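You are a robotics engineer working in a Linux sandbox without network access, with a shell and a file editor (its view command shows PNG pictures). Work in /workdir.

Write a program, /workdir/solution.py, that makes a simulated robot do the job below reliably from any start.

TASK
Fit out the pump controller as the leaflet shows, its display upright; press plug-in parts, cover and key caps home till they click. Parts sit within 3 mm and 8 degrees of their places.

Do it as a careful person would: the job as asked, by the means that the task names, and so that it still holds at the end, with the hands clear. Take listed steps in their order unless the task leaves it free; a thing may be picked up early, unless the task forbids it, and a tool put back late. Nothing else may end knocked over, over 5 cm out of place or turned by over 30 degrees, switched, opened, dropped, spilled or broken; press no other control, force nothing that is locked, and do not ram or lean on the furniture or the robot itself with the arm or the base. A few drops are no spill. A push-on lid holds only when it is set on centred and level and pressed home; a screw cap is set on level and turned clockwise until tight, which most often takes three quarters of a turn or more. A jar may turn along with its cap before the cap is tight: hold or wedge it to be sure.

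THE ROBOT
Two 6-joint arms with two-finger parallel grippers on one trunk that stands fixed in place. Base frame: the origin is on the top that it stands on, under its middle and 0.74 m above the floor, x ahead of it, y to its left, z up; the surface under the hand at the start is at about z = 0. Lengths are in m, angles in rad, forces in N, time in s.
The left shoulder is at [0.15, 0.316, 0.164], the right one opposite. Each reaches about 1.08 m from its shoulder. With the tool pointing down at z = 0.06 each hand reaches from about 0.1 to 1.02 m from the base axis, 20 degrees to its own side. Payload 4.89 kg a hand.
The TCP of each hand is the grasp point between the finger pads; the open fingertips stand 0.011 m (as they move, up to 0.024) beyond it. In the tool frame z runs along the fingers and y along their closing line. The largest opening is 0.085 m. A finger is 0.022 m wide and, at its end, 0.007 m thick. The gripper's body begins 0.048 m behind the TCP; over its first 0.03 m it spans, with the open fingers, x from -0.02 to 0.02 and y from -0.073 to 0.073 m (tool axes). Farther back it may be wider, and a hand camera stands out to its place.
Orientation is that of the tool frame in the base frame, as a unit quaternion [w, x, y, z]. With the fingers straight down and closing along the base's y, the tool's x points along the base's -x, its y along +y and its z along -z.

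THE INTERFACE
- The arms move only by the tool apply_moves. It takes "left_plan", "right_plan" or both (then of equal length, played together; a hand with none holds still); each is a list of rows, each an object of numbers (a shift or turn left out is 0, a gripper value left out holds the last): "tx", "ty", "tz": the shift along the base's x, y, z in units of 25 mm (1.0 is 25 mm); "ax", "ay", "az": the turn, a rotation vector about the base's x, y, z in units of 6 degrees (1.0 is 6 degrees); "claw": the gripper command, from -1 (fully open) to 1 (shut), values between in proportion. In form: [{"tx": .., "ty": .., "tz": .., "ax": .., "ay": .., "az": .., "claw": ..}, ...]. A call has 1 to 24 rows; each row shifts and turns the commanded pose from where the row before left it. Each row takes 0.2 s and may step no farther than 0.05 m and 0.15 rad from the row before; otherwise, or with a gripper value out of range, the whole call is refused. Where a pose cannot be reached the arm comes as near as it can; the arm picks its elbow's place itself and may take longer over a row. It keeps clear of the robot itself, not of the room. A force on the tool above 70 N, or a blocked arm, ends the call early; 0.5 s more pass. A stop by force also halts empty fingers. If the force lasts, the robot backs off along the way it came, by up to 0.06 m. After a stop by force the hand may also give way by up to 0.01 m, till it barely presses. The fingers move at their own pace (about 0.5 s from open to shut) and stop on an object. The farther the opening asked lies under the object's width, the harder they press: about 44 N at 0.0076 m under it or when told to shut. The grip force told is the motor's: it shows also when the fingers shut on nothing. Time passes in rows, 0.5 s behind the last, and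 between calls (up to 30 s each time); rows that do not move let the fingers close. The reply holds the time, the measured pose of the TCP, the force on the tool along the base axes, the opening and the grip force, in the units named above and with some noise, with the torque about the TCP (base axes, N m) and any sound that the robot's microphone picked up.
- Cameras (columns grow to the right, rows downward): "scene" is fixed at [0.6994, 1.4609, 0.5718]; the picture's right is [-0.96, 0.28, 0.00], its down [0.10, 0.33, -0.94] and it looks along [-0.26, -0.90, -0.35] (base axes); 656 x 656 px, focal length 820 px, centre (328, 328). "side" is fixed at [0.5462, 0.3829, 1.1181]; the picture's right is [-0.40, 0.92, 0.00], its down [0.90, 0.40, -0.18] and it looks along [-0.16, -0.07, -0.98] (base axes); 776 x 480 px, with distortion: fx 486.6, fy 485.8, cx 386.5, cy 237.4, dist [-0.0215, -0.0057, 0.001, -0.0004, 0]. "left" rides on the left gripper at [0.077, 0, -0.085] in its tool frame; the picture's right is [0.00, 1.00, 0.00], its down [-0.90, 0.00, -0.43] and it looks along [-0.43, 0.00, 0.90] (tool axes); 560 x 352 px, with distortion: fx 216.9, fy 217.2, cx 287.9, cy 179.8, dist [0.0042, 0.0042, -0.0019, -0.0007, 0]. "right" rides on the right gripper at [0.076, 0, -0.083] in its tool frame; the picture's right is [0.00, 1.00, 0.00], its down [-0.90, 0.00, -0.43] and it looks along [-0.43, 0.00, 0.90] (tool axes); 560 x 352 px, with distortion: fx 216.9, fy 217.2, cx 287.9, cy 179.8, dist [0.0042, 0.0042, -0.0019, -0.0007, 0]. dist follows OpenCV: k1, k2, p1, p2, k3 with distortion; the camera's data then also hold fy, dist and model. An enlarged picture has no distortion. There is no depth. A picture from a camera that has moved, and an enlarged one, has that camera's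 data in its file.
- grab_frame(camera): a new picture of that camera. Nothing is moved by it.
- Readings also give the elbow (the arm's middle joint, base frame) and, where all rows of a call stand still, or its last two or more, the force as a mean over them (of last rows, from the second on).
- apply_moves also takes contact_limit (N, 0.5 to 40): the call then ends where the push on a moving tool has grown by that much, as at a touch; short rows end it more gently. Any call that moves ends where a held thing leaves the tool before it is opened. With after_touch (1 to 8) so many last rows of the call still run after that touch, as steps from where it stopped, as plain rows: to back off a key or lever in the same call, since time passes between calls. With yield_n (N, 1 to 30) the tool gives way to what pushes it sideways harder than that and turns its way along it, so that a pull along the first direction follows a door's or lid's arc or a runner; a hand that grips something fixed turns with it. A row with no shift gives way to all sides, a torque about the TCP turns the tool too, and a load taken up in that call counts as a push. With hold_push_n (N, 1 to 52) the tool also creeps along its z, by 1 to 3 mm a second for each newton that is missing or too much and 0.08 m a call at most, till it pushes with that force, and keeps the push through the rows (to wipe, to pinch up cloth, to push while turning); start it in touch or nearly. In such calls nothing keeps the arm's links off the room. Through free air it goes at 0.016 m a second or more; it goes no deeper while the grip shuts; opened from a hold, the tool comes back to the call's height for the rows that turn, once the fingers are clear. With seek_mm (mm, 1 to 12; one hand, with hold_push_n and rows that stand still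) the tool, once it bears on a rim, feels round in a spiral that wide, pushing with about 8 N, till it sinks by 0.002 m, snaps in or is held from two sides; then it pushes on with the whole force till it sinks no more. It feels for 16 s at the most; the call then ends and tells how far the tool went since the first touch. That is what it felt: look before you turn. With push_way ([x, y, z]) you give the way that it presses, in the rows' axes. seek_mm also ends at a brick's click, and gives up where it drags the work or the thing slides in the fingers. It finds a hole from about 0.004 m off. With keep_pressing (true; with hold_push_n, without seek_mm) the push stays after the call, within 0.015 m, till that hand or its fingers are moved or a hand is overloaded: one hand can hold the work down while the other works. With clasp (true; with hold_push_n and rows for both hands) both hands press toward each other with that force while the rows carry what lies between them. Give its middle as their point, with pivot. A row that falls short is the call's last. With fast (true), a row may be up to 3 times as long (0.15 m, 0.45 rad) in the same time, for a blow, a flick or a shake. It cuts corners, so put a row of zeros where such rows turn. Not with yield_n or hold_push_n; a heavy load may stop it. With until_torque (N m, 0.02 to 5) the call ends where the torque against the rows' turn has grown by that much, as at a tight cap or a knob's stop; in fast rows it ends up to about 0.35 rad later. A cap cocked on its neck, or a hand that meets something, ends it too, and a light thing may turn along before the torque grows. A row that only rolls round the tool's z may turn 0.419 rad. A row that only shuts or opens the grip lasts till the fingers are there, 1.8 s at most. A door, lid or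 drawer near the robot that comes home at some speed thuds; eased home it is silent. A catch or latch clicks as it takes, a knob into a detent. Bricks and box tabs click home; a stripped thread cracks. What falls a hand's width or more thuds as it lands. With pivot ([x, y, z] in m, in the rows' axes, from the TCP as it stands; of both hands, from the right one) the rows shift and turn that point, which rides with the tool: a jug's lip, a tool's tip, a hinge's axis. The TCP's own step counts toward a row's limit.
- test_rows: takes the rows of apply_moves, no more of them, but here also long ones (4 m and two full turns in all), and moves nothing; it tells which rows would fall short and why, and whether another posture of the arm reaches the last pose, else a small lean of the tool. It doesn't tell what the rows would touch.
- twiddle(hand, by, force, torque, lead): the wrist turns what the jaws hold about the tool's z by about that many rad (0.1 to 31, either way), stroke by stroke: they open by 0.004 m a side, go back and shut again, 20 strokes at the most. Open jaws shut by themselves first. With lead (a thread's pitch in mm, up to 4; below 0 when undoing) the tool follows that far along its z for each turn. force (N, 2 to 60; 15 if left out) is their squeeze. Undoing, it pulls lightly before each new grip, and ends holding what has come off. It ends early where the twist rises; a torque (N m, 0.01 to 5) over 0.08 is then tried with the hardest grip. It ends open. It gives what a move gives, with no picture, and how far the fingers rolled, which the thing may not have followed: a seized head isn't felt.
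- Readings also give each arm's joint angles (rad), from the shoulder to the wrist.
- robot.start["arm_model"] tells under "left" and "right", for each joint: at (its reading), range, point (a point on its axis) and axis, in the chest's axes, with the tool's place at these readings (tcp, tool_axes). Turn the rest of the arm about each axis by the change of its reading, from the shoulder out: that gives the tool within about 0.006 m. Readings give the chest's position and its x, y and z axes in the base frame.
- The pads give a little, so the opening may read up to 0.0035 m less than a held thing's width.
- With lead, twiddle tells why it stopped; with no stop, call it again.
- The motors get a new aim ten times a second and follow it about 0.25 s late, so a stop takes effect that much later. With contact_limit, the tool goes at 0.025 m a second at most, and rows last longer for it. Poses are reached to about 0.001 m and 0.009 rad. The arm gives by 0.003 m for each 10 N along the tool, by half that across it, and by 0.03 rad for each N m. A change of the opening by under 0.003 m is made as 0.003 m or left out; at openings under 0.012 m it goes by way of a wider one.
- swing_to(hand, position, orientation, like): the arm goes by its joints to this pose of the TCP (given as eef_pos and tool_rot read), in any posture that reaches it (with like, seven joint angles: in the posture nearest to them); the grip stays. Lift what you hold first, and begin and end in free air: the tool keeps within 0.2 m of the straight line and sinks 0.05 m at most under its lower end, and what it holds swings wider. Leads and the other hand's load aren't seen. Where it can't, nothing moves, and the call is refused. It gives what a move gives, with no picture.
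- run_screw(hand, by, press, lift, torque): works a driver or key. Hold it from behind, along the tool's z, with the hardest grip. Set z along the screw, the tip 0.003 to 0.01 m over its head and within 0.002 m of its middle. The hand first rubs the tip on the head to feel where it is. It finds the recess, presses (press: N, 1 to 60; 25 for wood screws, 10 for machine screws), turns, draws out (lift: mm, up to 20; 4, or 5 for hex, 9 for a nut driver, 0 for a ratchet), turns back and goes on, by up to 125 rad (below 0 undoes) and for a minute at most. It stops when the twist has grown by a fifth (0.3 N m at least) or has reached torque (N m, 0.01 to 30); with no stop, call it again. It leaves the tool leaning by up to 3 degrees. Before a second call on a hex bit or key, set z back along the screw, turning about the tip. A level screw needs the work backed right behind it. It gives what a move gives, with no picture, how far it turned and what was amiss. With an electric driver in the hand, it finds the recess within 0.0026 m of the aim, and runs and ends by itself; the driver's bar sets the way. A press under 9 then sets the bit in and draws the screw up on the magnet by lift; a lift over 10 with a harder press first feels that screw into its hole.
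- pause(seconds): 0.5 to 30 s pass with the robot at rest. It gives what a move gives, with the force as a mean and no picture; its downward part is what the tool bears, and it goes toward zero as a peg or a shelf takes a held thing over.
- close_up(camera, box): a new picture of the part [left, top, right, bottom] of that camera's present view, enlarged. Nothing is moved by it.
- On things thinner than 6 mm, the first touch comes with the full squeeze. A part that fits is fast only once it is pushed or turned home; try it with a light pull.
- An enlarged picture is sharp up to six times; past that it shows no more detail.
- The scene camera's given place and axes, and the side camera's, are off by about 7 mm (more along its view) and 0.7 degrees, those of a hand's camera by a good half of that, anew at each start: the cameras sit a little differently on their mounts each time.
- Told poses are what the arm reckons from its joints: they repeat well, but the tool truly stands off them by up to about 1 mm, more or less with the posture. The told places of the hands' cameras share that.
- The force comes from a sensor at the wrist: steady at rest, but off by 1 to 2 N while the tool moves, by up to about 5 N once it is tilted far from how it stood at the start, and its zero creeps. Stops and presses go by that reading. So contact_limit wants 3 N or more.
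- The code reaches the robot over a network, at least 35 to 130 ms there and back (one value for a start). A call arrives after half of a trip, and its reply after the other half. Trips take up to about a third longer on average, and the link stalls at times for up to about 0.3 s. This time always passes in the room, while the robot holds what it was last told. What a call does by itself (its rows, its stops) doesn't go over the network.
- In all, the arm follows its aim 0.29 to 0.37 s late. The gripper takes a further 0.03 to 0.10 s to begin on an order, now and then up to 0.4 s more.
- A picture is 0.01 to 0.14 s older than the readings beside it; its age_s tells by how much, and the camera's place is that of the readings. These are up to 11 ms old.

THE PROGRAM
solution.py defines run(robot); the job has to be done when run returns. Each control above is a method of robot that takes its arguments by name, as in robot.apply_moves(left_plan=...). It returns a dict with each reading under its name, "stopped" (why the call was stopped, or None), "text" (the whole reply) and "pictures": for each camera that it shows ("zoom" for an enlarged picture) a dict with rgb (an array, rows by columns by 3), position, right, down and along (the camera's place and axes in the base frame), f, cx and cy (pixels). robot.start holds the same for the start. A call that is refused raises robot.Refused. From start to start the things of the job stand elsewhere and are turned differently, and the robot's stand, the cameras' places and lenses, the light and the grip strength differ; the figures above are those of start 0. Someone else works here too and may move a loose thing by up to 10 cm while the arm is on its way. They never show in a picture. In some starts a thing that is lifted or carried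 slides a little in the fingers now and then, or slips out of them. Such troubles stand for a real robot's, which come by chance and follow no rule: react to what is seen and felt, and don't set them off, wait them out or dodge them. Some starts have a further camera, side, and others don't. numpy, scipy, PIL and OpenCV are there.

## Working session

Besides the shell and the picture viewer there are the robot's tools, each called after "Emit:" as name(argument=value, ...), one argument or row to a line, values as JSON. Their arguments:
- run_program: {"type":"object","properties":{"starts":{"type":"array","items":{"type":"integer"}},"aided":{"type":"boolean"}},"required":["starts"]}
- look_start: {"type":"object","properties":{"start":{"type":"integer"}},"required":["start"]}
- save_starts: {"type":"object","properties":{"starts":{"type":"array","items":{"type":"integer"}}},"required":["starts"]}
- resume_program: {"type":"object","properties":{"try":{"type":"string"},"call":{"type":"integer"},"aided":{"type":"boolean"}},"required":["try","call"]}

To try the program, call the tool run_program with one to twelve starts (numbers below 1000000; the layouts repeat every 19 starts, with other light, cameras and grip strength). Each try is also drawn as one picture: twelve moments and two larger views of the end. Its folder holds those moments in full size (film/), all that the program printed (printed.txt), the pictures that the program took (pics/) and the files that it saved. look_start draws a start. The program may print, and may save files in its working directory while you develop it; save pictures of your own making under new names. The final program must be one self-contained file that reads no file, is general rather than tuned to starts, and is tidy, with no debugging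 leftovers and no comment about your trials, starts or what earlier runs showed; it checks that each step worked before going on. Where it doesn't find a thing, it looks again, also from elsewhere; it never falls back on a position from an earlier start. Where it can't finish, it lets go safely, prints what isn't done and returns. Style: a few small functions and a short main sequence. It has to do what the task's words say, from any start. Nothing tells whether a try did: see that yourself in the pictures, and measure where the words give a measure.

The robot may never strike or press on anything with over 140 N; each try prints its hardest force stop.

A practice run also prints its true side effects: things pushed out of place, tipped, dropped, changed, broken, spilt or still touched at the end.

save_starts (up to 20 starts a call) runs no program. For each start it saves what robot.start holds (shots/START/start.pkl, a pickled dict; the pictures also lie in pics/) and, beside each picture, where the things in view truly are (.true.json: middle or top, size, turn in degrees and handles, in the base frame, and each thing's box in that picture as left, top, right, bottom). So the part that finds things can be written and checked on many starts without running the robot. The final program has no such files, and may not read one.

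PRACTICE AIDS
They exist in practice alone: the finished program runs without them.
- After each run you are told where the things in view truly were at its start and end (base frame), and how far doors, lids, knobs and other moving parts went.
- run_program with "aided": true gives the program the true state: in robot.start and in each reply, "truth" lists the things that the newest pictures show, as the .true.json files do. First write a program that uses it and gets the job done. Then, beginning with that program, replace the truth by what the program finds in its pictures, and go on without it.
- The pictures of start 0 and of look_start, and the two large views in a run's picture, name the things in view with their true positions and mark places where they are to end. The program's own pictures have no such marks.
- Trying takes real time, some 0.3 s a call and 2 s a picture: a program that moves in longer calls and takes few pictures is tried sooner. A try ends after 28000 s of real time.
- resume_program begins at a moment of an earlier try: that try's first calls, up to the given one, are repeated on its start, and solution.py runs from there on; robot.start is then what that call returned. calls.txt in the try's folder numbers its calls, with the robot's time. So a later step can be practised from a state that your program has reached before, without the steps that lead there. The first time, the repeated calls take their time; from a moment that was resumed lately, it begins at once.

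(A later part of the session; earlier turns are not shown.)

```bash
cd /workdir && cat src/a_geometry.py src/b_things.py
```

```text
"""Fit out the pump controller: plug-in parts, cover and key caps, in the leaflet's order.

The hand cameras find every thing by matching a model of its edges. A part that lies on its side is
taken with a leaning hand and stood on its foot, then taken from above and pressed into its seat.
Lengths are in mm, angles in degrees, poses are 4 x 4 matrices in the robot's base frame.
"""
from collections import namedtuple
from contextlib import suppress
from functools import cache, partial
from itertools import chain, islice, pairwise, product
from operator import itemgetter

import cv2
import numpy as np
from numpy.linalg import inv, norm
from scipy.linalg import block_diag
from scipy.optimize import least_squares
from scipy.spatial.distance import cdist
from scipy.spatial.transform import Rotation

# ---------------------------------------------------------------- geometry

X, Y, Z = np.eye(3)


def unit(vectors):
    return vectors / np.maximum(norm(vectors, axis=-1, keepdims=True), 1e-9)


def frame(origin=(0, 0, 0), axes=np.eye(3)):
    pose = np.eye(4)
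    pose[:3, :3], pose[:3, 3] = axes, origin
    return pose


def shift(x=0, y=0, z=0):
    return frame((x, y, z))


def turn(axis, degrees=1):
    return frame(axes=Rotation.from_rotvec(np.radians(degrees) * np.asarray(axis)).as_matrix())


def place(pose, points):
    return points @ pose[:3, :3].T + pose[:3, 3]


def step_between(a, b):
    """The shift and the rotation vector that lead from pose a to pose b."""
    return b[:3, 3] - a[:3, 3], Rotation.from_matrix(b[:3, :3] @ a[:3, :3].T).as_rotvec(degrees=True)


def stepped(pose, move, spin):
    return frame(pose[:3, 3] + move, turn(spin)[:3, :3] @ pose[:3, :3])


def is_near(a, b, millimetres, degrees):
    move, spin = step_between(a, b)
    return norm(move) < millimetres and norm(spin) < degrees


def heading_of(pose):
    return np.degrees(np.arctan2(pose[1, 0], pose[0, 0]))


def levelled(pose):
    """The pose upright on the bench, with its place and heading kept."""
    return shift(*pose[:2, 3]) @ turn(Z, heading_of(pose))


def raised(pose, height):
    """The pose, lifted to that height if it is lower."""
    return shift(z=max(height - pose[2, 3], 0)) @ pose


def line(a, b, millimetres=40, degrees=7):
    """Poses along the straight way from a to b, without a."""
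    move, spin = step_between(a, b)
    count = int(max(norm(move) / millimetres, norm(spin) / degrees)) + 1
    return [stepped(a, move * k / count, spin * k / count) for k in range(1, count + 1)]


def ring(centre, radius, count):
    return [centre + radius * turn(Z, 360 * k / count)[:3, 0] for k in range(count)]


def block(x, y, width, depth, bottom, top, is_round=False):
    return [x, y, (bottom + top) / 2, width / 2, depth / 2, (top - bottom) / 2, is_round]


def rod(x, y, diameter, bottom, top):
    return block(x, y, diameter, diameter, bottom, top, True)


def drum(diameter, length, chamfer=1.2):
    return [rod(0, 0, diameter, chamfer, length - chamfer), rod(0, 0, diameter - 2 * chamfer, 0, length)]


def segment(a, b, pitch):
    """Samples of a straight edge, each a point and a direction."""
    count = max(2, round(norm(b - a) / pitch))
    share = (np.arange(count)[:, None] + 0.8) / (count + 0.6)
    return np.hstack([a + (b - a) * share, np.tile(unit(b - a), (count, 1))])


def outline(centre, a, b, pitch):
    """Samples of the rectangle whose half sides are the vectors a and b."""
    corners = np.array([a + b, b - a, -a - b, a - b]) + centre
    return np.vstack([segment(corners[k - 1], corners[k], pitch) for k in range(4)])


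def rectangle(x, y, width, depth, z, pitch=4):
    return outline((x, y, z), X * width / 2, Y * depth / 2, pitch)


def circle(x, y, diameter, z, pitch=3):
    angles = np.linspace(0, 2 * np.pi, max(8, round(np.pi * diameter / pitch)), endpoint=False)[:, None]
    outward = X * np.cos(angles) + Y * np.sin(angles)
    return np.hstack([outward * diameter / 2 + (x, y, z), np.cross(Z, outward)])


def rims(solid, pitch):
    """Samples of all the edges of a block or rod."""
    x, y, z, a, b, c, is_round = solid
    if is_round:
        return np.vstack([circle(x, y, 2 * a, z + side * c, pitch) for side in (-1, 1)])
    corners = [np.array([x + i * a, y + j * b, z]) for i, j in product((-1, 1), repeat=2)]
    return np.vstack([rectangle(x, y, 2 * a, 2 * b, z + side * c, pitch) for side in (-1, 1)]
                     + [segment(corner - c * Z, corner + c * Z, pitch) for corner in corners])


def beyond_box(offset, half):
    return norm(np.maximum(offset - half, 0), axis=-1) + np.minimum((offset - half).max(-1), 0)


class Shape:
    """Upright blocks and rods, and the edges by which a camera knows them."""

    def __init__(self, solids, edges=(), pitch=None):
        table = np.array(solids, float)
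        self.centres, self.halves, self.is_round = table[:, :3], table[:, 3:6], table[:, 6] > 0
        self.low, self.high = (self.centres - self.halves).min(0), (self.centres + self.halves).max(0)
        self.middle, self.size, self.pitch = (self.low + self.high) / 2, self.high - self.low, pitch
        self.edges = np.vstack([np.empty((0, 6)), *edges, *(rims(solid, pitch) for solid in table if pitch)])

    def distance(self, points):
        """How far the points lie outside the shape; negative inside."""
        found = beyond_box(np.abs(points - self.middle), self.size / 2)
        near = found < 30
        offset = np.abs(points[near][:, None] - self.centres)
        offset[..., 0] = np.where(self.is_round, np.hypot(offset[..., 0], offset[..., 1]), offset[..., 0])
        offset[..., 1] *= ~self.is_round
        found[near] = beyond_box(offset, self.halves).min(-1)
        return found

    def hides(self, points, eye, margin=-0.15):
        """Whether the shape lies between each point and the eye."""
        start, way, halves = points[:, None] - self.centres, (eye - points)[:, None] + 1e-9, self.halves + margin
        near, far = np.sort([(-halves - start) / way, (halves - start) / way], axis=0)
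        a, b = (way[..., :2] ** 2).sum(-1), (start[..., :2] * way[..., :2]).sum(-1)
        root = np.sqrt(np.maximum(b * b - a * ((start[..., :2] ** 2).sum(-1) - halves[:, 0] ** 2), 0))
        enter = np.maximum(near.max(-1), np.where(self.is_round, (-b - root) / a, 0))
        leave = np.minimum(far.min(-1), np.where(self.is_round, (-b + root) / a, 1))
        return (np.maximum(enter, 0) < np.minimum(leave, 1)).any(1)

    def edges_from(self, eye):
        """The edge samples that show from the eye, the flanks of the rods included."""
        found = [self.edges]
        for centre, half in zip(self.centres[self.is_round], self.halves[self.is_round]) if self.pitch else ():
            across = unit(np.cross(Z, eye - centre)) * half[0]
            found += [segment(flank - half[2] * Z, flank + half[2] * Z, self.pitch)
                      for flank in (centre - across, centre + across)]
        found = np.vstack(found)
        return found[~self.hides(found[:, :3], eye)]

    def skin(self, spacing):
        """Points spread over the surface of each solid."""
        found = []
        for centre, half, is_round in zip(self.centres, self.halves, self.is_round):
            cube = np.array(list(product(*(np.linspace(-1, 1, int(2 * size / spacing) + 2) for size in half))))
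            cube = cube[np.abs(cube).max(1) == 1]
            if is_round:
                cube[:, :2] /= np.maximum(norm(cube[:, :2], axis=1, keepdims=True), 1)
            found.append(centre + half * cube)
        return np.vstack(found)


# ---------------------------------------------------------------- the things of the job

STUB = 9  # length of the end that goes into a socket
BOARD = 21  # height of a seated foot over the bench
KEYS = {"black": 75, "white": 57, "yellow": 39, "red": 21}  # x of the key stems
KEY_ROW = -34
TINTS = {"mat": (-0.19, 0.09), "grey": (-0.04, 0.02), "red": (0.6, 0), "orange": (0.5, -0.5), "yellow": (0.08, -0.7),
         "green": (-0.55, -0.35), "blue": (-0.42, 0.5), "purple": (0.2, 0.45)}  # log of red and blue over green


class Thing:
    """Anything on the bench. Its frame stands in the middle of its foot, z up; pose is None until it is seen."""

    def __init__(self, name, shape, colours=(), pose=None):
        self.name, self.shape, self.colours, self.pose = name, shape, colours, pose
        self.rests, self.seat, self.sign, self.pockets = [np.eye(4)], np.eye(4), None, []
        self.span = 1.8 * shape.size.max() + 30  # height of a picture that shows it well
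        self.headings = np.arange(0, 360, 5 if self.span > 200 else 7.5)  # those at which it is looked for

    def distance(self, points):
        return self.shape.distance(place(inv(self.pose), points))

    def centre(self):
        return place(self.pose, self.shape.middle)


class Part(Thing):
    """A thing to be fitted.

    seat: its pose in the housing. hold: how far over its foot the fingertips reach when it is pressed in.
    jaw: its width there. sign: if it has a half-turned twin of the same outline, light points and dark points
    of one face, that face's normal, and the half turn. rests: how it may lie, the upright way first.
    turns: the headings from which it can be taken from above. twins: those that leave it the same.
    """

    def __init__(self, name, shape, colours, seat, hold, jaw, sign=None, is_round=False):
        super().__init__(name, shape, colours)
        self.seat, self.hold, self.jaw, self.sign = seat, hold, jaw, sign
        self.is_round, self.clicks, self.is_fitted = is_round, True, False
        self.tried = []  # the tool's poses at which it has been reached for
        self.rests = [self.resting(up) for up in ((Z, X, -Z) if is_round else (Z, X, -X, Y, -Y, -Z))]
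        self.turns = [turn(Z, heading) for heading in range(0, 360, 15 if is_round else 180)]
        self.twins = self.turns if is_round or not sign else self.turns[:1]

    @property
    def lying(self):
        return [rest @ twin for rest in self.rests[1:-1] for twin in self.twins]

    def resting(self, up):
        """Its pose on the bench, over the origin, with that axis of its own upward."""
        side = np.roll(np.abs(up), 1)
        pose = frame(axes=[side, np.cross(up, side), up])
        return shift(*(Z * (self.shape.size @ np.abs(up)) / 2 - place(pose, self.shape.middle))) @ pose

    def nearest_rest(self, pose):
        return max((rest @ twin for rest in self.rests for twin in self.twins), key=lambda rest: rest[2, :3] @ pose[2, :3])


def half_turn(axis, about):
    return frame(about) @ turn(axis, 180) @ frame(-np.asarray(about))


def plug_in(name, colour, size, stub, seat, marks=()):
    """A body on a stub; marks (y, z, width, height) are the label or the wire holes on its broad faces."""
    thick, wide, long = size
    edges = [outline((side * thick / 2, y, z), Y * w / 2, Z * h / 2, 2) for side in (-1, 1) for y, z, w, h in marks]
    shape = Shape([block(0, 0, *stub, 0, STUB), block(0, 0, thick, wide, STUB, long)], edges, pitch=2)
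    return Part(name, shape, [colour], shift(*seat[:2], BOARD) @ turn(Z, seat[2]), 15.5, thick)


def terminal_plug(colour, poles, stub, y):
    holes = [(5.2 * k - 2.6 * (poles - 1), 16.4, 3.3, 5.1) for k in range(poles)]
    return plug_in(f"{colour} plug", colour, (14, 5 * poles + 4, 29), stub, (-68, y, 0), holes)


def capacitor():
    shape = Shape(drum(28, 55), [circle(0, 0, 21.7, 55), circle(0, 0, 28, 40), circle(0, 0, 28, 45.6)], pitch=3)
    sign = (circle(0, 0, 24, 55)[:, :3], circle(0, 0, 10, 55)[:, :3], Z, half_turn(X, shape.middle))
    part = Part("capacitor", shape, ["grey", "black"], shift(z=BOARD), 38, 28, sign, is_round=True)
    part.clicks = False  # it stands loose in its ring
    return part


def display():
    shape = Shape([block(0, 0, 8, 24, 0, STUB), block(0, 0, 30, 50, STUB, 33)],
                  [rectangle(3.35, 0, 17.7, 44, 33, 2)], pitch=3)
    row = np.array([(0, y, 33) for y in (-20, -18, -16, 16, 18, 20)])
    sign = (row + 6.8 * X, row - 6.8 * X, Z, half_turn(Z, shape.middle))
    return Part("display", shape, ["black"], shift(52, 24, BOARD) @ turn(Z, 90), 19, 30, sign)


def cover():
    marks = [(52, 24, 45, 25), (-54, 0, 51, 33.3), (48, -48, 71.5, 11), (0, 0, 176, 116)]
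    edges = [rectangle(*mark, 32) for mark in marks] + [circle(x, KEY_ROW, 13.8, 32) for x in KEYS.values()]
    shape = Shape([block(0, 0, 176, 116, 0, 32), rod(0, 0, 40, 32, 53)], edges + [circle(0, 0, 40, 52)])
    part = Part("cover", shape, ["grey"], shift(z=28), 36, 40, is_round=True)
    part.rests = part.twins = [np.eye(4)]
    return part


def key_cap(colour):
    shape = Shape(drum(12, 26), pitch=2)
    sign = (circle(0, 0, 8.2, 0)[:, :3], circle(0, 0, 1.5, 0)[:, :3], -Z, half_turn(X, shape.middle))
    seat = shift(KEYS[colour], KEY_ROW, 44)
    return Part(f"{colour} key cap", shape, [colour.replace("white", "grey")], seat, 19.5, 12, sign, is_round=True)


def parts_in_order():
    return [
        terminal_plug("grey", 2, (7, 11), -31),
        terminal_plug("orange", 3, (8, 15), 0),
        terminal_plug("green", 4, (8, 20), 33),
        plug_in("blue relay", "blue", (13, 21, 27), (7, 17), (-35, -31, 0), [(0, 18, 16.4, 8.5)]),
        plug_in("flow module", "purple", (12, 16, 27), (5, 12), (-35, 0, 0), [(0, 18, 11.4, 8.6)]),
        plug_in("black relay", "black", (14, 29, 33), (9, 24), (-35, 31, 0), [(0, 21.3, 24.6, 14.4)]),
        plug_in("yellow fuse", "yellow", (12, 18, 25), (5, 14), (-2, -39, 90)),
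        plug_in("red fuse", "red", (12, 22, 25), (5, 18), (0, 39, 90)),
        capacitor(),
        display(),
        cover(),
        *(key_cap(colour) for colour in KEYS),
    ]


def housing():
    """The housing in its jig; x points away from the cable glands, y toward the leaflet."""
    sockets = [(-68, 33, 13.6, 25.6), (-68, 0, 13.6, 20.6), (-68, -31, 12.6, 16.6), (-35, 31, 14.6, 29.6),
               (-35, 0, 10.6, 17.6), (-35, -31, 12.6, 22.6), (0, 39, 23.6, 10.6), (-2, -39, 19.6, 10.6),
               (52, 24, 29.6, 13.6)]
    solids = [block(0, 0, 206.4, 146.2, 0, 8), block(0, 0, 176, 116, 0, 20), block(0, 0, 200, 30, 0, 16),
              block(0, 0, 30, 140, 0, 16), rod(0, 0, 35, 20, 31.7)]
    for side in (-1, 1):
        solids += [block(side * 85.5, 0, 5, 116, 0, 30), block(0, side * 55.5, 176, 5, 0, 30),
                   block(side * 84.4, 0, 2.7, 111.5, 30, 34), block(0, side * 54.4, 171.5, 2.7, 30, 34),
                   block(-95.5, side * 29, 15, 16, 8, 26)]
    solids += [block(*socket, 20, 30) for socket in sockets] + [rod(x, KEY_ROW, 4.4, 20, 52) for x in KEYS.values()]
    edges = [rectangle(*socket, 30) for socket in sockets] + [circle(0, 0, 35, 31.7), circle(0, 0, 28.6, 30.7)]
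    return Thing("housing", Shape(solids, edges + [rectangle(0, 0, 206.4, 146.2, 8, 8)]), [*TINTS][1:] + ["black"])


def holder(colour, size, pockets):
    edges = [rectangle(0, 0, *size, 14, 6)] + [rectangle(*pocket, 14, 6) for pocket in pockets]
    thing = Thing(f"{colour} holder", Shape([block(0, 0, *size, 0, 14)], edges), [colour])
    thing.pockets = [(np.array([x, y, 4]), np.sort(mouth)) for x, y, *mouth in pockets]
    return thing


def leaflet():
    """Its frame lies in the leaning front board."""
    panels = [(x, z, 49, 42.7) for x in (-150.6, -50.2, 50.2, 150.6) for z in (140, 228)]
    panels += [(-100.4, 52.5, 99, 42.2), (100.4, 52.5, 99, 42.2), (104, 46.5, 53, 34.5), (0, 151.5, 210, 151.5)]
    edges = [outline(x * X + z * Z, a * X, b * Z, 15) for x, z, a, b in panels]
    thing = Thing("leaflet", Shape([block(0, 50, 420, 100, 0, 303)], edges), ["grey"])
    thing.rests = [shift(y=-73) @ turn(X, -29)]
    return thing


def furnishings():
    return [
        leaflet(),
        holder("black", (144, 152), [(-48, 48, 9.3, 21.4), (0, 48, 9.3, 16.4), (48, 48, 8.3, 12.4), (-48, -6, 10.3, 25.4),
                                     (0, -6, 6.3, 13.4), (48, -6, 8.3, 18.4), (-30, -56, 19.4, 6.6), (30, -56, 15.4, 6.6)]),
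        holder("grey", (172, 100), [(-38, 24, 25.6, 9.8), (44, 24, 29.8, 29.8)] + [(x, -26, 14, 14) for x in (-66, -22, 22, 66)]),
    ]


BACK_WALL = Shape([block(0, 500, 3000, 200, -100, 900)])  # in the housing's frame
ARM_BASE = Shape([rod(0, 0, 160, 0, 250)])
MAST = Shape([rod(0, 0, 100, 0, 60), block(0, 0, 140, 60, 60, 105), block(-35, 0, 50, 36, 60, 1000)])
```

```bash
cd /workdir && cat src/c_vision.py src/d_arm.py
```

```text
# ---------------------------------------------------------------- seeing

RESTING = np.array([8, 8, 0.3, 0.3, 0.3, 8])  # how far a guessed pose may be off: shifts, then turns
LEVEL = np.array([8, 8, 8, 0.7, 0.7, 8])
LOOSE = np.array([8, 8, 4, 6, 6, 8])
HELD = np.array([0.5, 3, 0.3, 8, 1, 1])  # in the camera's axes
MARKED = 0.2  # least log contrast of a sign
score_of = itemgetter(1)


class Sight:
    """What a hand camera takes in from its told pose; blinds are the (shape, pose) pairs that may hide something."""

    def __init__(self, camera, told, lens, blinds):
        self.camera, self.told, self.blinds = camera, told, blinds
        self.focal, self.principal = lens["f"], np.array([lens["cx"], lens["cy"]]) - 0.5
        self.size = np.array(lens["rgb"].shape[1::-1])

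    @property
    def pose(self):
        return self.told @ self.camera.mount

    @property
    def eye(self):
        return self.pose[:3, 3]

    def pixels(self, points):
        local = place(inv(self.pose), points)
        return local[..., :2] * self.focal / np.maximum(local[..., 2:], 1) + self.principal

    def pixel_size(self, point):
        return max(place(inv(self.pose), point)[2], 1) / self.focal

    def at_height(self, points, height):
        """Where the lines of sight through the points have that height."""
        return points + (self.eye - points) * (height - points[:, 2:]) / (self.eye[2] - points[:, 2:])

    def shows(self, points, but=None):
        pixels = self.pixels(points)
        seen = ((pixels > 6) & (pixels < self.size - 7)).all(1)
        for shape, pose in self.blinds:
            if shape is not but:
                seen[seen] = ~shape.hides(place(inv(pose), points[seen]), place(inv(pose), self.eye), 0.3)
        return seen

    def edges(self, shape, pose):
        """Points and directions of the shape's edges that face the camera."""
        edges = shape.edges_from(place(inv(pose), self.eye))
        return place(pose, edges[:, :3]), edges[:, 3:] @ pose[:3, :3].T

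    def share_in_view(self, shape, pose):
        """How much of the shape's near side is in the picture and hidden by nothing."""
        return self.shows(self.edges(shape, pose)[0], shape).mean()

    def box(self, point, span):
        """The part of the view that has the point in its middle and is about span high there."""
        half = np.round(self.size / 2 * np.clip(span / self.pixel_size(point) / self.size[1], 1 / 6, 1))
        middle = np.clip(np.round(self.pixels(point)), half, self.size - half)
        return [int(value) for value in (*(middle - half), *(middle + half))]


class View(Sight):
    """One picture of a hand camera."""

    def __init__(self, sight, picture):
        super().__init__(sight.camera, sight.told, picture, sight.blinds)
        self.rgb = cv2.GaussianBlur(picture["rgb"].astype(np.float32), (0, 0), 0.8)
        self.grain = np.median(norm(self.rgb[2:] - self.rgb[:-2], axis=2)) / 2

    def sample(self, image, points):
        """The image's values where the points lie in the picture, 0 outside it."""
        pixels = np.clip(self.pixels(points), -9, 9999).astype(np.float32)
        return cv2.remap(image, pixels.reshape(len(points), -1, 2), None, cv2.INTER_LINEAR).reshape(
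            points.shape[:-1] + image.shape[2:])

    def edge_field(self, blur):
        """For each pixel the direction of the edge there, as a doubled angle, weak edges fading out."""
        smooth = cv2.GaussianBlur(self.rgb, (0, 0), max(blur / 3, 0.5))
        gradient = np.gradient(smooth, axis=0) - 1j * np.gradient(smooth, axis=1)
        doubled = (gradient ** 2).sum(2)
        doubled /= np.abs(doubled) + (self.grain + 12 / max(blur, 2)) ** 2
        return cv2.GaussianBlur(np.dstack([doubled.real, doubled.imag]).astype(np.float32), (0, 0), blur / 2)

    def colour_map(self, colours):
        """1 where the picture has one of the named colours, judged against the mat's."""
        logs = np.log(self.rgb + 20) - np.log(self.camera.mat + 20)
        tint, shade = logs[..., [0, 2]] - logs[..., [1]] + TINTS["mat"], logs.mean(2)
        nearest = np.argmin([norm(tint - known, axis=2) for known in TINTS.values()], axis=0)
        maps = {colour: nearest == k for k, colour in enumerate(TINTS)}
        maps["black"] = maps["grey"] & (shade < -0.45) | maps["mat"] & (shade < -0.75)
        maps["grey"] &= shade > -0.6
        maps["mat"] &= shade > -0.75
        return np.any([maps[colour] for colour in colours], axis=0).astype(np.float32)

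    def mat_colour(self):
        """The commonest light blue of the picture."""
        rgb = self.rgb.reshape(-1, 3)
        rgb = rgb[(rgb[:, 1] > 70) & (rgb[:, 2] > 1.03 * rgb[:, 0]) & (rgb[:, 2] < 250)]
        tint = np.log((rgb[:, [0, 2]] + 20) / (rgb[:, [1]] + 20))
        usual = norm(tint - np.median(tint, axis=0), axis=1)
        return np.median(rgb[usual <= np.median(usual)], axis=0)


def match_edges(view, shape, pose, reach):
    """Edge points of the model, the way across each, and how far that way the picture has its edge (or NaN)."""
    points, along = view.edges(shape, pose)
    seen = view.shows(points, but=shape)
    points, along = points[seen], along[seen]
    across = unit(np.cross(points - view.eye, along))
    if not len(points):
        return points, across, np.empty(0)
    step = 0.7 * view.pixel_size(points.mean(0))
    count = max(round(reach / step), 4) + 2
    offsets = np.arange(-count, count + 1) * step
    comb = points[:, None] + offsets[:, None] * across[:, None]
    profile = np.mean([view.sample(view.rgb, comb + k * step * along[:, None]) for k in (-3, 0, 3)], axis=0)
    slope = norm(profile[:, 2:] - profile[:, :-2], axis=2) / 1.4
    before, here, after, offsets = slope[:, :-2], slope[:, 1:-1], slope[:, 2:], offsets[2:-2]
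    is_edge = (here >= before) & (here > after) & (here > 1.5 * view.grain + 0.8)
    merit = is_edge * np.sqrt(here) * np.exp(-(offsets / offsets[-1]) ** 2)
    exact = offsets + step * (before - after) / np.minimum(2 * (before - 2 * here + after), -1e-6)
    return points, across, np.where(is_edge.any(1), exact[np.arange(len(points)), merit.argmax(1)], np.nan)


def fit(views, shape, guess, slack, reach, axes=np.eye(3)):
    """The pose near the guess at which the shape's edges lie best on those of the views."""
    axes = block_diag(axes, axes)
    pose, moved, prior = guess, np.zeros(6), axes / slack ** 2 @ axes.T
    for reach in np.geomspace(reach, max(reach / 6, 0.8), 4):
        pivot, table = place(pose, shape.middle), []
        for view in views:
            points, across, offset = match_edges(view, shape, pose, reach)
            weight = 2 / (0.2 + view.pixel_size(pivot)) ** 2 / (1 + len(points)) ** 0.4 + np.zeros(len(points))
            table.append(np.column_stack([across, np.radians(np.cross(points - pivot, across)), offset, weight]))
        table, step = np.vstack(table), np.zeros(6)
        rows, offsets, weights = np.split(table[np.isfinite(table[:, 6])], [6, 7], axis=1)
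        for spread in np.geomspace(reach / 2, reach / 5, 4):
            weighted = (rows * weights / (1 + ((offsets - rows @ step[:, None]) / spread) ** 2)).T
            step = np.linalg.solve(weighted @ rows + prior, weighted @ offsets[:, 0] - prior @ moved)
        pose, moved = frame(pivot + step[:3]) @ turn(step[3:]) @ frame(-pivot) @ pose, moved + step
    return pose


def agreement(view, shape, pose, least=0.3):
    """The share of the model's visible edges that the picture has; less if under the least share is visible."""
    tolerance = 0.4 + 0.8 * view.pixel_size(place(pose, shape.middle))
    offset = match_edges(view, shape, pose, 2 * tolerance)[2]
    return (np.abs(offset) < tolerance).sum() / max(len(offset), least * len(shape.edges))


def search(view, thing, rest, spot, reach):
    """Rough poses round the spot, the best two among its headings."""
    shape, step = thing.shape, max(reach / 11, 1)
    grid = np.array(list(product(np.arange(-11, 12) * step, repeat=2)))
    grid = grid[norm(grid, axis=1) <= reach] @ [X, Y]
    field = view.edge_field(1.2 * step / view.pixel_size(spot))
    results, stride = [], len(shape.edges) // 200 + 1
    for heading in thing.headings:
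        pose = shift(*spot[:2]) @ turn(Z, heading) @ rest
        points, along = (part[::stride] for part in view.edges(shape, pose))
        doubled = np.exp(2j * np.angle((view.pixels(points + along) - view.pixels(points)) @ [1, 1j]))
        scores = (view.sample(field, grid[:, None] + points) @ [1, 1j] / doubled).real.sum(1)
        scores /= max(len(points), 0.4 * len(shape.edges) / stride)
        results.append((scores.max(), frame(grid[scores.argmax()]) @ pose))
    scores = np.array([score for score, _ in results])
    peaks = scores * (scores >= np.roll(scores, 1)) * (scores >= np.roll(scores, -1))
    return [results[k][1] for k in np.argsort(-peaks)[:2]]


def facing(sight, thing, pose):
    """How squarely the camera faces the thing's sign, as a cosine."""
    _, dark, normal, _ = thing.sign
    return unit(sight.eye - place(pose, dark[0])) @ pose[:3, :3] @ normal


def oriented(views, thing, pose):
    """The pose or its half-turned twin, if the pictures show that the twin has the sign in the right place."""
    if not thing.sign:
        return pose
    *marks, _, half = thing.sign
    evidence = 0
    for view, (twin, side) in product(views, [(pose, 1), (pose @ half, -1)]):
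        points = [place(twin, mark) for mark in marks]
        if view.shows(points[1], thing.shape).all():
            light, dark = (np.median(view.sample(view.rgb, each).sum(1)) + 15 for each in points)
            evidence += side * max(facing(view, thing, twin) - 0.3, 0) * (np.log(light / dark) - MARKED)
    return pose if evidence >= 0 else pose @ half


def colour_share(view, thing, pose):
    """How much of the thing's visible surface has its colours; in the shade, grey looks like the mat."""
    shape = thing.shape
    skin = shape.skin(shape.size.max() / 7)
    skin = skin[~shape.hides(skin, place(inv(pose), view.eye))]
    points = place(pose, shape.middle + 0.85 * (skin - shape.middle))
    return view.sample(view.colour_map(thing.colours + ["mat"] * ("grey" in thing.colours)), points).mean()


def isolation(view, shape, pose):
    """How much of the picture just round the shape is bare mat, known things left aside."""
    points, along = view.edges(shape, pose)
    across = 2.5 * unit(np.cross(points - view.eye, along))
    beside = np.vstack([points + across, points - across])
    beyond = beside + 150 * unit(beside - view.eye)
    is_free = view.shows(beyond, shape) & ~shape.hides(place(inv(pose), beyond), place(inv(pose), view.eye), 1.5)
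    return (view.sample(view.colour_map(["mat"]), beside) @ is_free + 3) / (is_free.sum() + 3)


def likeness(view, thing, pose):
    """From 0 to 1, how well the picture shows the thing at that pose."""
    score = agreement(view, thing.shape, pose)
    if isinstance(thing, Part) and score > 0.5:
        shares = view.share_in_view(thing.shape, pose), isolation(view, thing.shape, pose), colour_share(view, thing, pose)
        score *= np.minimum(np.add(shares, (0.35, 0.2, 0.45)), 1).prod()
    return score


def recognise(view, thing, spot, reach, rests, slack):
    """The thing's likeliest pose near the spot, and how alike it is to the picture."""
    poses = [oriented([view], thing, fit([view], thing.shape, guess, slack, max(reach / 6, 2.5)))
             for rest in rests for guess in search(view, thing, rest, spot, reach)]
    return max(((pose, likeness(view, thing, pose)) for pose in poses), key=score_of)


def likely_spots(view, thing):
    """Where the picture has a patch of the thing's colours and size, the likeliest first."""
    span = np.arange(-480, 481, 3.0)
    grid = np.dstack(np.meshgrid(view.eye[0] + span, view.eye[1] + span, 10.0)).reshape(len(span), -1, 3)
    inner, outer = np.sort(thing.shape.size)[1] / 9, np.sort(thing.shape.size)[1] / 3 + 2
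    own, mat = (view.sample(view.colour_map(colours), grid) for colours in (thing.colours, ["mat"]))
    patch = cv2.GaussianBlur(own, (0, 0), inner) - cv2.GaussianBlur(own, (0, 0), outer)
    patch *= 0.3 + cv2.GaussianBlur(mat, (0, 0), outer)
    is_peak = (patch > 0.04) & (patch == cv2.dilate(patch, np.ones((int(3 * inner) + 5,) * 2)))
    spots = grid[is_peak][np.argsort(-patch[is_peak])]
    return view.at_height(spots, np.mean([place(rest, thing.shape.middle)[2] for rest in thing.rests[:2]]))


# ---------------------------------------------------------------- the arms

DOWN = turn(Y, 180)
CAMERA_BODY = np.array([80, 0, -97])  # in the tool's frame
MIDDLE = np.array([400, 0, 0])  # of the bench, between the arms
ALOFT = 110  # with the TCP this high, hand and load pass over all loose things


class Mishap(Exception):
    """A step did not go as planned; another try may."""


def fingertip(opening):
    """How far the fingertips stand beyond the TCP."""
    return np.sqrt(57.5 ** 2 - (opening / 2 - 5.7) ** 2) - 33


def gripper(opening):
    """Its shape in the tool's frame: body, linkage and fingers."""
    tip = fingertip(opening)
    solids = [rod(0, 0, 80, -200, -72), block(-45, 0, 22, 34, -112, -72)]
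    for width, share, back, front in [(126, 0.26, 104, 70), (96, 0.64, 70, 58), (74, 0.88, 58, 46)]:
        solids.append(block(0, 0, 39, width + share * opening, tip - back, tip - front))
    for side, (width, thickness, back, front) in product((-1, 1), [(22, 7, 38, 0), (16, 12, 38, 7), (30, 26, 46, 36)]):
        solids.append(block(0, side * (opening + thickness) / 2, width, thickness, tip - back, tip - front))
    return Shape(solids)


@cache
def gripper_skin(opening):
    """Points on the gripper; they lie closest along the edges of the fingers."""
    tip = fingertip(opening)
    fingers = [rims(block(0, side * (opening + 7) / 2, 22, 7, tip - 30, tip), 2.5)[:, :3] for side in (-1, 1)]
    return np.vstack([gripper(opening).skin(15), *fingers])


class Camera:
    """A hand camera: its told place on the tool, the correction to that, and the mat's colour in its pictures."""

    def __init__(self, picture, tool):
        axes = Rotation.from_matrix(np.column_stack([picture["right"], picture["down"], picture["along"]]))
        self.on_tool = inv(tool) @ frame(1000 * np.asarray(picture["position"]), axes.as_matrix())
        self.lens, self.mount, self.mat = picture, np.eye(4), None


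class Arm:
    """One arm: its readings, where its links lie for a pose of the tool, and its moves."""

    UPPER, FORE, SHOULDER, OFFSET, KNUCKLE, WRIST = 425, 392, 138, 134, 100, 242
    RADII = np.array([75, 64] + [62] * 5 + [58] + [46] * 6 + [46] * 4 + [22])
    NEAR_BASE = 7  # so many of these balls make up the base and the upper arm

    def __init__(self, robot, side):
        self.robot, self.side, self.sense = robot, side, 1 if side == "left" else -1
        self.base = 1000 * np.add(robot.start["arm_model"][side]["point"][0], robot.start["chest position"])
        self.read(robot.start)
        self.camera = Camera(robot.start["pictures"][side], self.pose)
        self.aim = self.pose  # the commanded pose
        self.part, self.held = None, None  # the part in the fingers, and its pose in the tool's frame

    def read(self, reply):
        w, x, y, z = reply[f"{self.side}_tool_rot"]
        self.pose = frame(1000 * np.array(reply[f"{self.side}_eef_pos"]), Rotation.from_quat([x, y, z, w]).as_matrix())
        self.opening = 1000 * reply[f"{self.side}_width"]
        self.heard_click = any(sound in str(reply.get("heard")) for sound in ("snap", "click"))

    def bearing(self, point):
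        return np.degrees(np.arctan2(point[1] - self.base[1], point[0] - self.base[0]))

    def stance(self, bearing, radius, height):
        """The tool pointing down at that place round the arm's base, its camera toward the base."""
        return shift(*self.base[:2], height) @ turn(Z, bearing) @ shift(x=radius) @ DOWN

    def plane(self, positions, pointing):
        """For tool positions and directions: the wrist's middle, the normal of the arm's plane, the wrist's axis."""
        wrist = positions - self.WRIST * pointing
        out = wrist - self.base
        heading = np.arctan2(out[:, 1], out[:, 0]) + self.sense * np.arcsin(
            self.OFFSET / np.maximum(norm(out[:, :2], axis=1), self.OFFSET))
        normal = Y * np.cos(heading)[:, None] - X * np.sin(heading)[:, None]
        return wrist, normal, unit(np.cross(pointing, normal))

    def rolls(self, tools):
        """The last joint's angle."""
        axis = self.plane(tools[:, :3, 3], tools[:, :3, 2])[2]
        return np.degrees(np.arctan2((axis * tools[:, :3, 1]).sum(1), -(axis * tools[:, :3, 0]).sum(1)))

    def links(self, tools):
        """Centres of the balls that stand for the links, and whether the joints allow each pose."""
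        wrist, normal, axis = self.plane(tools[:, :3, 3], tools[:, :3, 2])
        aside, knuckle = -self.sense * normal, wrist - self.KNUCKLE * axis
        end = knuckle - self.OFFSET * aside - self.base
        span = norm(end, axis=1, keepdims=True)
        along = (self.UPPER ** 2 - self.FORE ** 2 + span ** 2) / (2 * span)
        rise = np.sqrt(np.maximum(self.UPPER ** 2 - along ** 2, 0))
        elbow, base = self.base + (along * end + rise * np.cross(end, normal)) / span, self.base + 0 * end
        balls = [base * (1, 1, 0.3), base, *(np.linspace(base, elbow, 5) + self.SHOULDER * aside),
                 *np.linspace(elbow, base + end, 7), *np.linspace(base + end, knuckle, 3)[1:], wrist,
                 wrist + 60 * tools[:, :3, 2], (tools @ [*CAMERA_BODY, 1])[:, :3]]
        allowed = (span[:, 0] > 150) & (span[:, 0] < self.UPPER + self.FORE - 15) & (np.abs(self.rolls(tools)) < 168)
        return np.stack(balls, 1), allowed & (norm((wrist - self.base)[:, :2], axis=1) > self.OFFSET + 30)

    def distance(self, points, tool=None):
        """How far the points are from this arm and its hand."""
        tool = self.pose if tool is None else tool
        balls = np.vstack([self.links(tool[None])[0][0], place(tool, np.outer([-110, -50, 0], Z))])
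        return (cdist(points.reshape(-1, 3), balls) - [*self.RADII, 55, 75, 50]).min(1).reshape(points.shape[:-1])

    def room(self, tools, opening, obstacles, spare=0, load=np.empty((0, 3))):
        """For each pose, the least gap from the arm, its hand and its load to the obstacles, margins taken off."""
        tools, skin = np.array(tools), gripper_skin(round(opening))
        margins = np.maximum(np.clip(0.12 * (fingertip(opening) - skin[:, 2]), 1, 10), spare)
        margins = np.concatenate([margins, np.full(len(load), spare), self.RADII[self.NEAR_BASE:] + 10])
        hand = np.vstack([skin, load]) @ tools[:, :3, :3].transpose(0, 2, 1) + tools[:, None, :3, 3]
        balls, allowed = self.links(tools)
        points = np.concatenate([hand, balls[:, self.NEAR_BASE:]], axis=1)
        gaps = np.min([points[..., 2] + 2] + [obstacle.distance(points) for obstacle in obstacles], axis=0) - margins
        front = np.concatenate([hand[:, ::5], balls[:, -1:]], axis=1)
        own = norm(front[:, :, None] - balls[:, None, :-5], axis=3) - self.RADII[:-5] - 25
        return np.where(allowed, np.minimum(gaps.min(1), own.min((1, 2))), -np.inf)

    def swing(self, a, b):
        """Poses from a to b that go round the arm's base and roll the wrist within its range."""
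        ends = np.array([a, b])
        out = ends[:, :3, 3] - self.base
        ends = np.column_stack([np.arctan2(out[:, 1], out[:, 0]), norm(out[:, :2], axis=1), ends[:, 2, 3],
                                np.radians(self.rolls(ends)), ends[:, :3, 2]])

        def poses(count):
            bearing, radius, height, roll, *pointing = np.linspace(*ends, count + 1).T[..., None]
            positions = self.base * (1, 1, 0) + radius * (X * np.cos(bearing) + Y * np.sin(bearing)) + height * Z
            pointing = unit(np.hstack(pointing))
            back = -self.plane(positions, pointing)[2]
            sideways = back * np.cos(roll) + np.cross(pointing, back) * np.sin(roll)
            return [frame(p, np.column_stack([x, np.cross(z, x), z])) for p, x, z in zip(positions, sideways, pointing)]

        steps = [step_between(*pair) for pair in pairwise(poses(4))]
        return poses(int(4 * max(max(norm(move) / 44, norm(spin) / 7.5) for move, spin in steps)) + 1)[1:]

    def detours(self, start, end):
        """Ways round an obstacle, as poses to go by: with the arm drawn in, or turned toward the open middle."""
        def drawn_in(point):
            return self.stance(self.bearing(point), 420, 0)

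        def turned(tool):
            angle = np.clip(self.bearing(MIDDLE) - self.bearing(tool[:3, 3]), -30, 30)
            return frame(self.base) @ turn(Z, angle) @ frame(-self.base) @ tool

        return [[], [drawn_in(start[:3, 3])], [drawn_in(end[:3, 3])], [drawn_in(MIDDLE)], [turned(start), turned(end)],
                [turned(start), drawn_in(MIDDLE), turned(end)]]

    def crossing(self, start, end, room):
        """A clear way from start to end: up, across, down."""
        squeezed = min(room([start])[0] - 1, 0)
        for height in (ALOFT, 140, 180, 260, 380, 75, 0):
            ways = [[raised(pose, height) for pose in (start, *by, end)] for by in self.detours(start, end)]
            up, down = line(start, ways[0][0]), line(ways[0][-1], end)
            for corners in ways if room(up).min() > squeezed and room(down).min() > 0 else ():
                if room(corners, spare=12).min() > 0:
                    across = [pose for pair in pairwise(corners) for pose in self.swing(*pair)]
                    if room(across, spare=12).min() > 0:
                        return up + across + down

    def route(self, start, end, room):
        """A clear way from start to end, with a slant at both ends if they lie in tight places."""
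        def way_out(tool):
            ways = [line(tool, frame(aside) @ tool, 12) for aside in ring(70 * Z, 130, 12)]
            return max(ways, key=lambda way: (min(room(way).min(), 0), room(way[-1:])[0]))

        if room([end])[0] <= 0:
            return None
        if way := self.crossing(start, end, room):
            return way
        out, back = way_out(start), way_out(end)[::-1]
        way = room(out + back).min() > min(room([start])[0], 0) and self.crossing(out[-1], back[0], room)
        return out[3::4] + way + back[::4] + [end] if way else None

    def rows(self, poses):
        steps = [step_between(*pair) for pair in pairwise([self.aim, *poses])]
        return [dict(zip(("tx", "ty", "tz", "ax", "ay", "az"), np.round([*move / 25, *spin / 6], 5).tolist()))
                for move, spin in steps]

    def accepts(self, poses):
        """Whether the robot itself finds that it can go through these poses."""
        picked = [poses[k] for k in np.unique(np.linspace(0, len(poses) - 1, 24).round().astype(int))]
        return not self.robot.test_rows(**{f"{self.side}_plan": self.rows(picked)}).get(f"{self.side} hand would fall short")

    def send(self, poses, claw=(), **options):
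        """Play one row for each pose; tells why they were stopped, if they were."""
        for first in range(0, len(poses), 24):
            rows = [row | dict(claw) for row in self.rows(poses[first:first + 24])]
            try:
                reply = self.robot.apply_moves(**{f"{self.side}_plan": rows}, **options)
            except self.robot.Refused as refusal:
                raise Mishap(str(refusal)) from refusal
            self.read(reply)
            self.aim = self.pose if reply["stopped"] else poses[first:first + 24][-1]
            if reply["stopped"]:
                return reply["stopped"]

    def follow(self, poses):
        """Go through the poses, and make up for what is missing at the last one."""
        for _ in range(2):
            poses = [pose for pair in pairwise([self.aim, *poses]) for pose in line(*pair, 49, 8.5)]
            if stop := self.send(poses + poses[-1:]):
                raise Mishap(stop)
            if is_near(self.pose, poses[-1], 3, 1.5):
                return
            self.aim, poses = self.pose, poses[-1:]
        raise Mishap("the arm fell short")

    def feel(self, goal, force, pace=4):
        """Go straight toward the goal until something is touched; tells whether it was."""
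        return bool(self.send(line(self.aim, goal, pace), contact_limit=force))

    def press(self, force, **options):
        """Push along the fingers with that force; tells whether something clicked."""
        self.send([self.aim] * 10, hold_push_n=force, **options)
        return self.heard_click

    def grip(self, opening):
        self.send([self.aim], claw={"claw": float(np.clip(1 - opening / 42.5, -1, 1))})
```

```bash
cd /workdir && cat src/e_bench.py
```

```text
# ---------------------------------------------------------------- finding things

OPEN = 85
SURE = 0.75  # likeness at which a thing counts as seen


class Bench:
    """What the robot knows of its workplace. The arm that does the fitting comes first."""

    def __init__(self, robot):
        self.robot, self.arms = robot, [Arm(robot, "left"), Arm(robot, "right")]
        self.housing, self.furnishings, self.parts = housing(), furnishings(), parts_in_order()
        self.things = [self.housing, *self.furnishings, *self.parts]
        self.mast, self.wall = Thing("mast", MAST, pose=np.eye(4)), Thing("wall", BACK_WALL)

    def known(self, but=None):
        return [thing for thing in (self.mast, self.wall, *self.things) if thing.pose is not None and thing is not but]

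    def large(self, but=None):
        return [thing for thing in self.known(but) if thing.shape.size.max() > 100]

    def other(self, arm):
        return self.arms[1 - self.arms.index(arm)]

    def obstacles(self, arm, but=None):
        return self.known(but) + [self.other(arm)]

    def sight(self, arm, tool):
        """What the arm's camera takes in with the tool at that pose."""
        blinds = [(gripper(arm.opening), tool)] + [(ARM_BASE, shift(*each.base[:2])) for each in self.arms]
        blinds += [(thing.shape, thing.pose) for thing in self.known()]
        return Sight(arm.camera, tool @ arm.camera.on_tool, arm.camera.lens, blinds)

    def landmark(self):
        """What shows where the housing is: itself, or its cover once that is on."""
        return next((part for part in self.parts if part.name == "cover" and part.is_fitted), self.housing)

    def put_housing(self, pose):
        for thing in [self.housing, self.wall] + [part for part in self.parts if part.is_fitted]:
            thing.pose = levelled(pose) @ thing.seat

    def look(self, arm, point=None, span=np.inf):
        """A picture with the point in its middle, about span high there; the whole view if none is given."""
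        sight = self.sight(arm, arm.pose)
        box = sight.box(np.zeros(3) if point is None else point, span)
        view = View(sight, self.robot.close_up(camera=arm.side, box=box)["pictures"]["zoom"])
        if arm.camera.mat is None:
            arm.camera.mat = view.mat_colour()
        return view

    def way(self, arm, goal, opening, part=None):
        """A clear way to the goal that the robot accepts, if there is one; part is what the hand carries."""
        load = place(arm.held, part.shape.skin(part.shape.size.max() / 8)) if part else np.empty((0, 3))
        way = arm.route(arm.pose, goal, partial(arm.room, opening=opening, obstacles=self.obstacles(arm, part), load=load))
        return way if way and arm.accepts(way) else None

    def go(self, arm, goal, part=None):
        """Bring the hand to the goal if there is a clear way, coming down by feel; tells whether there was."""
        way = self.way(arm, goal, arm.opening, part)
        if way:
            descent = max((k + 1 for k, pose in enumerate(way) if pose[2, 3] > ALOFT - 1), default=len(way))
            arm.follow(way[:descent])
            if stop := arm.send(way[descent:], contact_limit=6):
                raise Mishap(stop)
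        return bool(way)


def make_way(bench, worker):
    """Fold the other arm up, and turn it as far away from this one as the room allows."""
    arm = bench.other(worker)
    for bearing, height in product(range(105, -61, -15), (560, 400)):
        stance = arm.stance(bearing * arm.sense, 330, height)
        is_roomy = arm.room([stance], OPEN, bench.obstacles(arm), 60)[0] > 0
        if is_roomy and (is_near(arm.pose, stance, 20, 5) or bench.go(arm, stance)):
            return


def lookouts(arm, point, distance):
    """Four poses over the point, or as near as the arm comes, with the wrist rolled by quarter turns."""
    stance = arm.stance(arm.bearing(point), np.clip(norm((point - arm.base)[:2]), 300, 800), point[2] + distance)
    poses = [stance @ turn(Z, roll - 15 * arm.sense) for roll in (-135, -45, 45, 135)]
    return sorted(poses, key=lambda pose: abs(np.diff(arm.rolls(np.array([arm.pose, pose])))[0]))


def on_top(bench, view, spots):
    """Where the lines of sight to these spots come down on the housing, a holder or the cover."""
    rays = np.linspace(view.eye, spots, 200, axis=1)
    supports = [thing for thing in bench.large() if thing.shape.size.max() < 300]
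    is_close = np.min([thing.distance(rays) for thing in supports], axis=0) < 4
    return rays[np.arange(len(rays)), is_close.argmax(1)][is_close.any(1)]


def pockets_for(bench, thing):
    """The floors of those pockets in the holders that the thing's foot goes into."""
    foot = np.sort(2 * thing.shape.halves[0, :2])
    return [place(holder.pose, floor) for holder in bench.known() for floor, mouth in holder.pockets if all(mouth > foot)]


def can_lie(bench, part, pose):
    """Whether the part could be at that pose: in its seat or a pocket, or else borne by something and not sunk in."""
    foot = place(pose, part.shape.middle) - part.shape.middle
    if abs(pose[2, 2]) > 0.9 and cdist([foot], [(bench.housing.pose @ part.seat)[:3, 3], *pockets_for(bench, part)]).min() < 14:
        return True
    points = place(pose, part.shape.skin(part.shape.size.max() / 6))
    firm, any_other = (min(points[:, 2].min(), *(thing.distance(points).min() for thing in things))
                       for things in (bench.large(part), bench.known(part)))
    return firm > -4 and any_other < 4


def identify(bench, arm, things, spot, level, anywhere):
    """Give its pose to the one of these things that is seen at the spot, if any is."""
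    view, found = bench.look(arm, spot, max(thing.span for thing in things)), []
    for thing in things:
        rests = [shift(z=level) @ rest for rest in (thing.rests if anywhere else thing.rests[:2])]
        slack = LOOSE if anywhere else LEVEL if thing is bench.housing else RESTING
        found.append((*recognise(view, thing, spot, thing.span / 6, rests, slack), thing))
    pose, score, thing = max(found, key=score_of)
    if score > SURE and (thing not in bench.parts or can_lie(bench, thing, pose)):
        thing.pose = pose


def scan(bench, arm, things, anywhere=False):
    """Look for the things from where the hand is; anywhere: also in odd poses, in pockets and on top of other things."""
    wide = bench.look(arm)
    for thing in sorted(things, key=lambda thing: (-thing.shape.size.prod(), "grey" in thing.colours)):
        wide.blinds = bench.sight(arm, arm.pose).blinds
        spots = likely_spots(wide, thing)
        is_bare = wide.shows(wide.at_height(spots, 3))
        places = [(spot, 0) for spot in spots[is_bare][:4]]
        if anywhere:
            places += [(floor + 12 * Z, floor[2]) for floor in pockets_for(bench, thing) if wide.shows(floor[None] + 20 * Z)]
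            places += [(spot, spot[2] - 6) for spot in on_top(bench, wide, spots[~is_bare])[:4]]
        for spot, level in places:
            rivals = [other for other in things if other.pose is None and set(other.colours) & set(thing.colours)
                      and 0.5 < other.span / thing.span < 2]
            if thing.pose is None:
                identify(bench, arm, rivals, spot, level, anywhere)


def look_for(bench, arm, things, centre, stops=16, anywhere=False):
    """Scan from over the centre, then from places round it, until none of the things is missing."""
    centre = centre * (1, 1, 0)
    stands = lookouts(arm, centre, 300)
    stands += [lookouts(arm, point, 300)[k] for k in (0, 2) for point in ring(centre, 230, 6)]
    for stand in stands:
        missing = [thing for thing in things if thing.pose is None]
        if missing and stops and bench.go(arm, stand):
            stops -= 1
            scan(bench, arm, missing, anywhere)
            for thing in missing:
                if anywhere and thing.pose is not None and not locate(bench, arm, thing):
                    thing.pose = None


def find_housing(bench):
    for arm in bench.arms:
        arm.grip(0)
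        arm.follow([shift(z=400 - arm.pose[2, 3]) @ arm.pose])
        bench.go(arm, arm.stance(arm.bearing(arm.pose[:3, 3]), 360, 400))
    for roll, arm in product((0, 90, -90), bench.arms):
        if bench.go(arm, arm.stance(arm.bearing(arm.pose[:3, 3]), 360, 400) @ turn(Z, roll)):
            scan(bench, arm, [bench.housing])
        if bench.housing.pose is not None:
            return bench.put_housing(bench.housing.pose)
    raise Mishap("the housing is nowhere to be seen")


def solve_mount(told, seen):
    """The camera's mount with which the housing's poses in the camera, at these told poses of it, agree best."""
    corners = np.array(list(product((-50, 50), (-35, 35), [30])))

    def misfit(guess):
        cameras = told @ frame(guess[:3]) @ turn(guess[3:6])
        points = np.array([place(pose, corners) for pose in cameras @ seen])
        errors = points - place(levelled(told[0] @ seen[0]) @ shift(*guess[6:8]) @ turn(Z, guess[8]), corners)
        sight = unit(points - cameras[:, None, :3, 3])
        errors -= 0.7 * sight * (errors * sight).sum(2, keepdims=True)
        return np.append(errors, guess[:6] * np.repeat([0.08, 0.8], 3))

    best = least_squares(misfit, np.zeros(9), loss="soft_l1", f_scale=0.4).x
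    return frame(best[:3]) @ turn(best[3:6])


def calibrate(bench, arm):
    """Correct the hand camera's mount, so that the housing is seen in one place from near and far on all sides."""
    mark, told, seen = bench.housing, [], []
    for distance, aside in ((190, 70), (65, 0)):
        for k, stand in enumerate(lookouts(arm, mark.centre(), distance)):
            if not bench.go(arm, stand @ shift(y=aside * (-1) ** k)):
                continue
            view = bench.look(arm, mark.centre(), 190)
            pose, score = recognise(view, mark, mark.centre(), 25, mark.rests, LEVEL)
            if score > SURE:
                told.append(view.told)
                seen.append(inv(view.pose) @ fit([view], mark.shape, pose, LEVEL, 1.5))
                arm.camera.mount = solve_mount(np.array(told), np.array(seen))
                bench.put_housing(view.pose @ seen[-1])
    if len(seen) < 3 and arm is bench.arms[0]:
        raise Mishap("the housing is not seen well enough")
    arm.camera.mat = bench.look(arm).mat_colour()


def find_parts(bench, arm):
    """Look afresh for all the parts that are still to be fitted."""
    loose = [part for part in bench.parts if not part.is_fitted]
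    for part in loose:
        part.pose = None
    look_for(bench, arm, loose, bench.housing.centre(), stops=10)
    look_for(bench, arm, loose, bench.housing.centre(), stops=4, anywhere=True)


def survey(bench):
    """Find the housing, give the work to the nearer arm, and find all that lies about."""
    find_housing(bench)
    bench.arms.sort(key=lambda arm: norm(arm.base - bench.housing.centre()))
    for arm in reversed(bench.arms):
        make_way(bench, arm)
        calibrate(bench, arm)
    bench.furnishings[0].headings = heading_of(bench.housing.pose) + np.arange(-30, 31, 2.5)  # the leaflet faces the work
    look_for(bench, bench.arms[0], bench.furnishings, bench.housing.centre())
    find_parts(bench, bench.arms[0])


def meeting_point(views, points):
    """Where the views' lines of sight through these points come nearest to each other."""
    sights = [unit(point - view.eye) for view, point in zip(views, points)]
    squeezes = [np.eye(3) - 0.999 * np.outer(sight, sight) for sight in sights]
    return np.linalg.solve(sum(squeezes), sum(squeeze @ point for squeeze, point in zip(squeezes, points)))


def close_views(bench, arm, part):
    """Up to two near pictures of the part's place from different sides, with its sign in view if that can be."""
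    views, centre = [], part.centre()
    arm.grip(0)
    rings = [(0, ALOFT), (80, ALOFT), (150, 130), (0, 260), (200, 260)]
    stands = [pose @ shift(x=10) for aside, height in rings
              for point in ring(centre * (1, 1, 0), aside, 8 if aside else 1) for pose in lookouts(arm, point, height)]
    sights = [(stand, bench.sight(arm, stand)) for stand in stands]
    if part.sign:
        sights.sort(key=lambda pair: all(facing(pair[1], part, pose) < 0.5 for pose in (part.pose, part.pose @ part.sign[-1])))
    for stand, sight in sights:
        is_new = all(unit(sight.eye - centre) @ unit(view.eye - centre) < np.cos(np.radians(30)) for view in views)
        if is_new and sight.share_in_view(part.shape, part.pose) > 0.6 and bench.go(arm, stand):
            views.append(bench.look(arm, centre, part.span))
        if len(views) == 2:
            break
    return views


def sightings(views, part, rest):
    """Rough poses like that rest, one from each view, moved to where their lines of sight meet."""
    poses = [recognise(view, part, part.centre(), part.span / 6, [rest], LOOSE)[0] for view in views]
    middles = [place(pose, part.shape.middle) for pose in poses]
    return [frame(meeting_point(views, middles) - middle) @ pose for middle, pose in zip(middles, poses)]


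def best_pose(bench, views, part, guesses):
    """The possible pose near one of the guesses that suits all the views best, and how well it does."""
    poses = [oriented(views, part, fit(views, part.shape, guess, LOOSE, 3)) for guess in guesses]
    scores = [can_lie(bench, part, pose) * np.mean([likeness(view, part, pose) for view in views]) for pose in poses]
    return max(zip(poses, scores), key=score_of)


def locate(bench, arm, part):
    """Measure the part's pose from close by, and that of a holder beside it; tells whether it is still about where it was."""
    views = close_views(bench, arm, part)
    if len(views) < 2:
        return True
    guesses = [part.pose, *sightings(views, part, shift(*-part.centre()[:2]) @ part.pose)]
    pose, score = best_pose(bench, views, part, guesses)
    if score < 0.9:
        others = [guess for rest in part.rests for guess in sightings(views, part, rest)]
        pose, score = best_pose(bench, views, part, [pose, pose @ turn(Z, 90), *others])
    if score < SURE:
        return False
    rest, middle = part.nearest_rest(pose), frame(part.shape.middle)
    flat = levelled(pose @ inv(rest)) @ rest
    part.pose = flat if is_near(flat @ middle, pose @ middle, 2.5, 5) else pose
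    for thing in bench.known():
        if thing.pockets and thing.distance(part.centre()[None]) < 30:
            thing.pose = fit(views, thing.shape, thing.pose, RESTING / (4, 4, 4, 4, 4, 16), 3)
    return True
```

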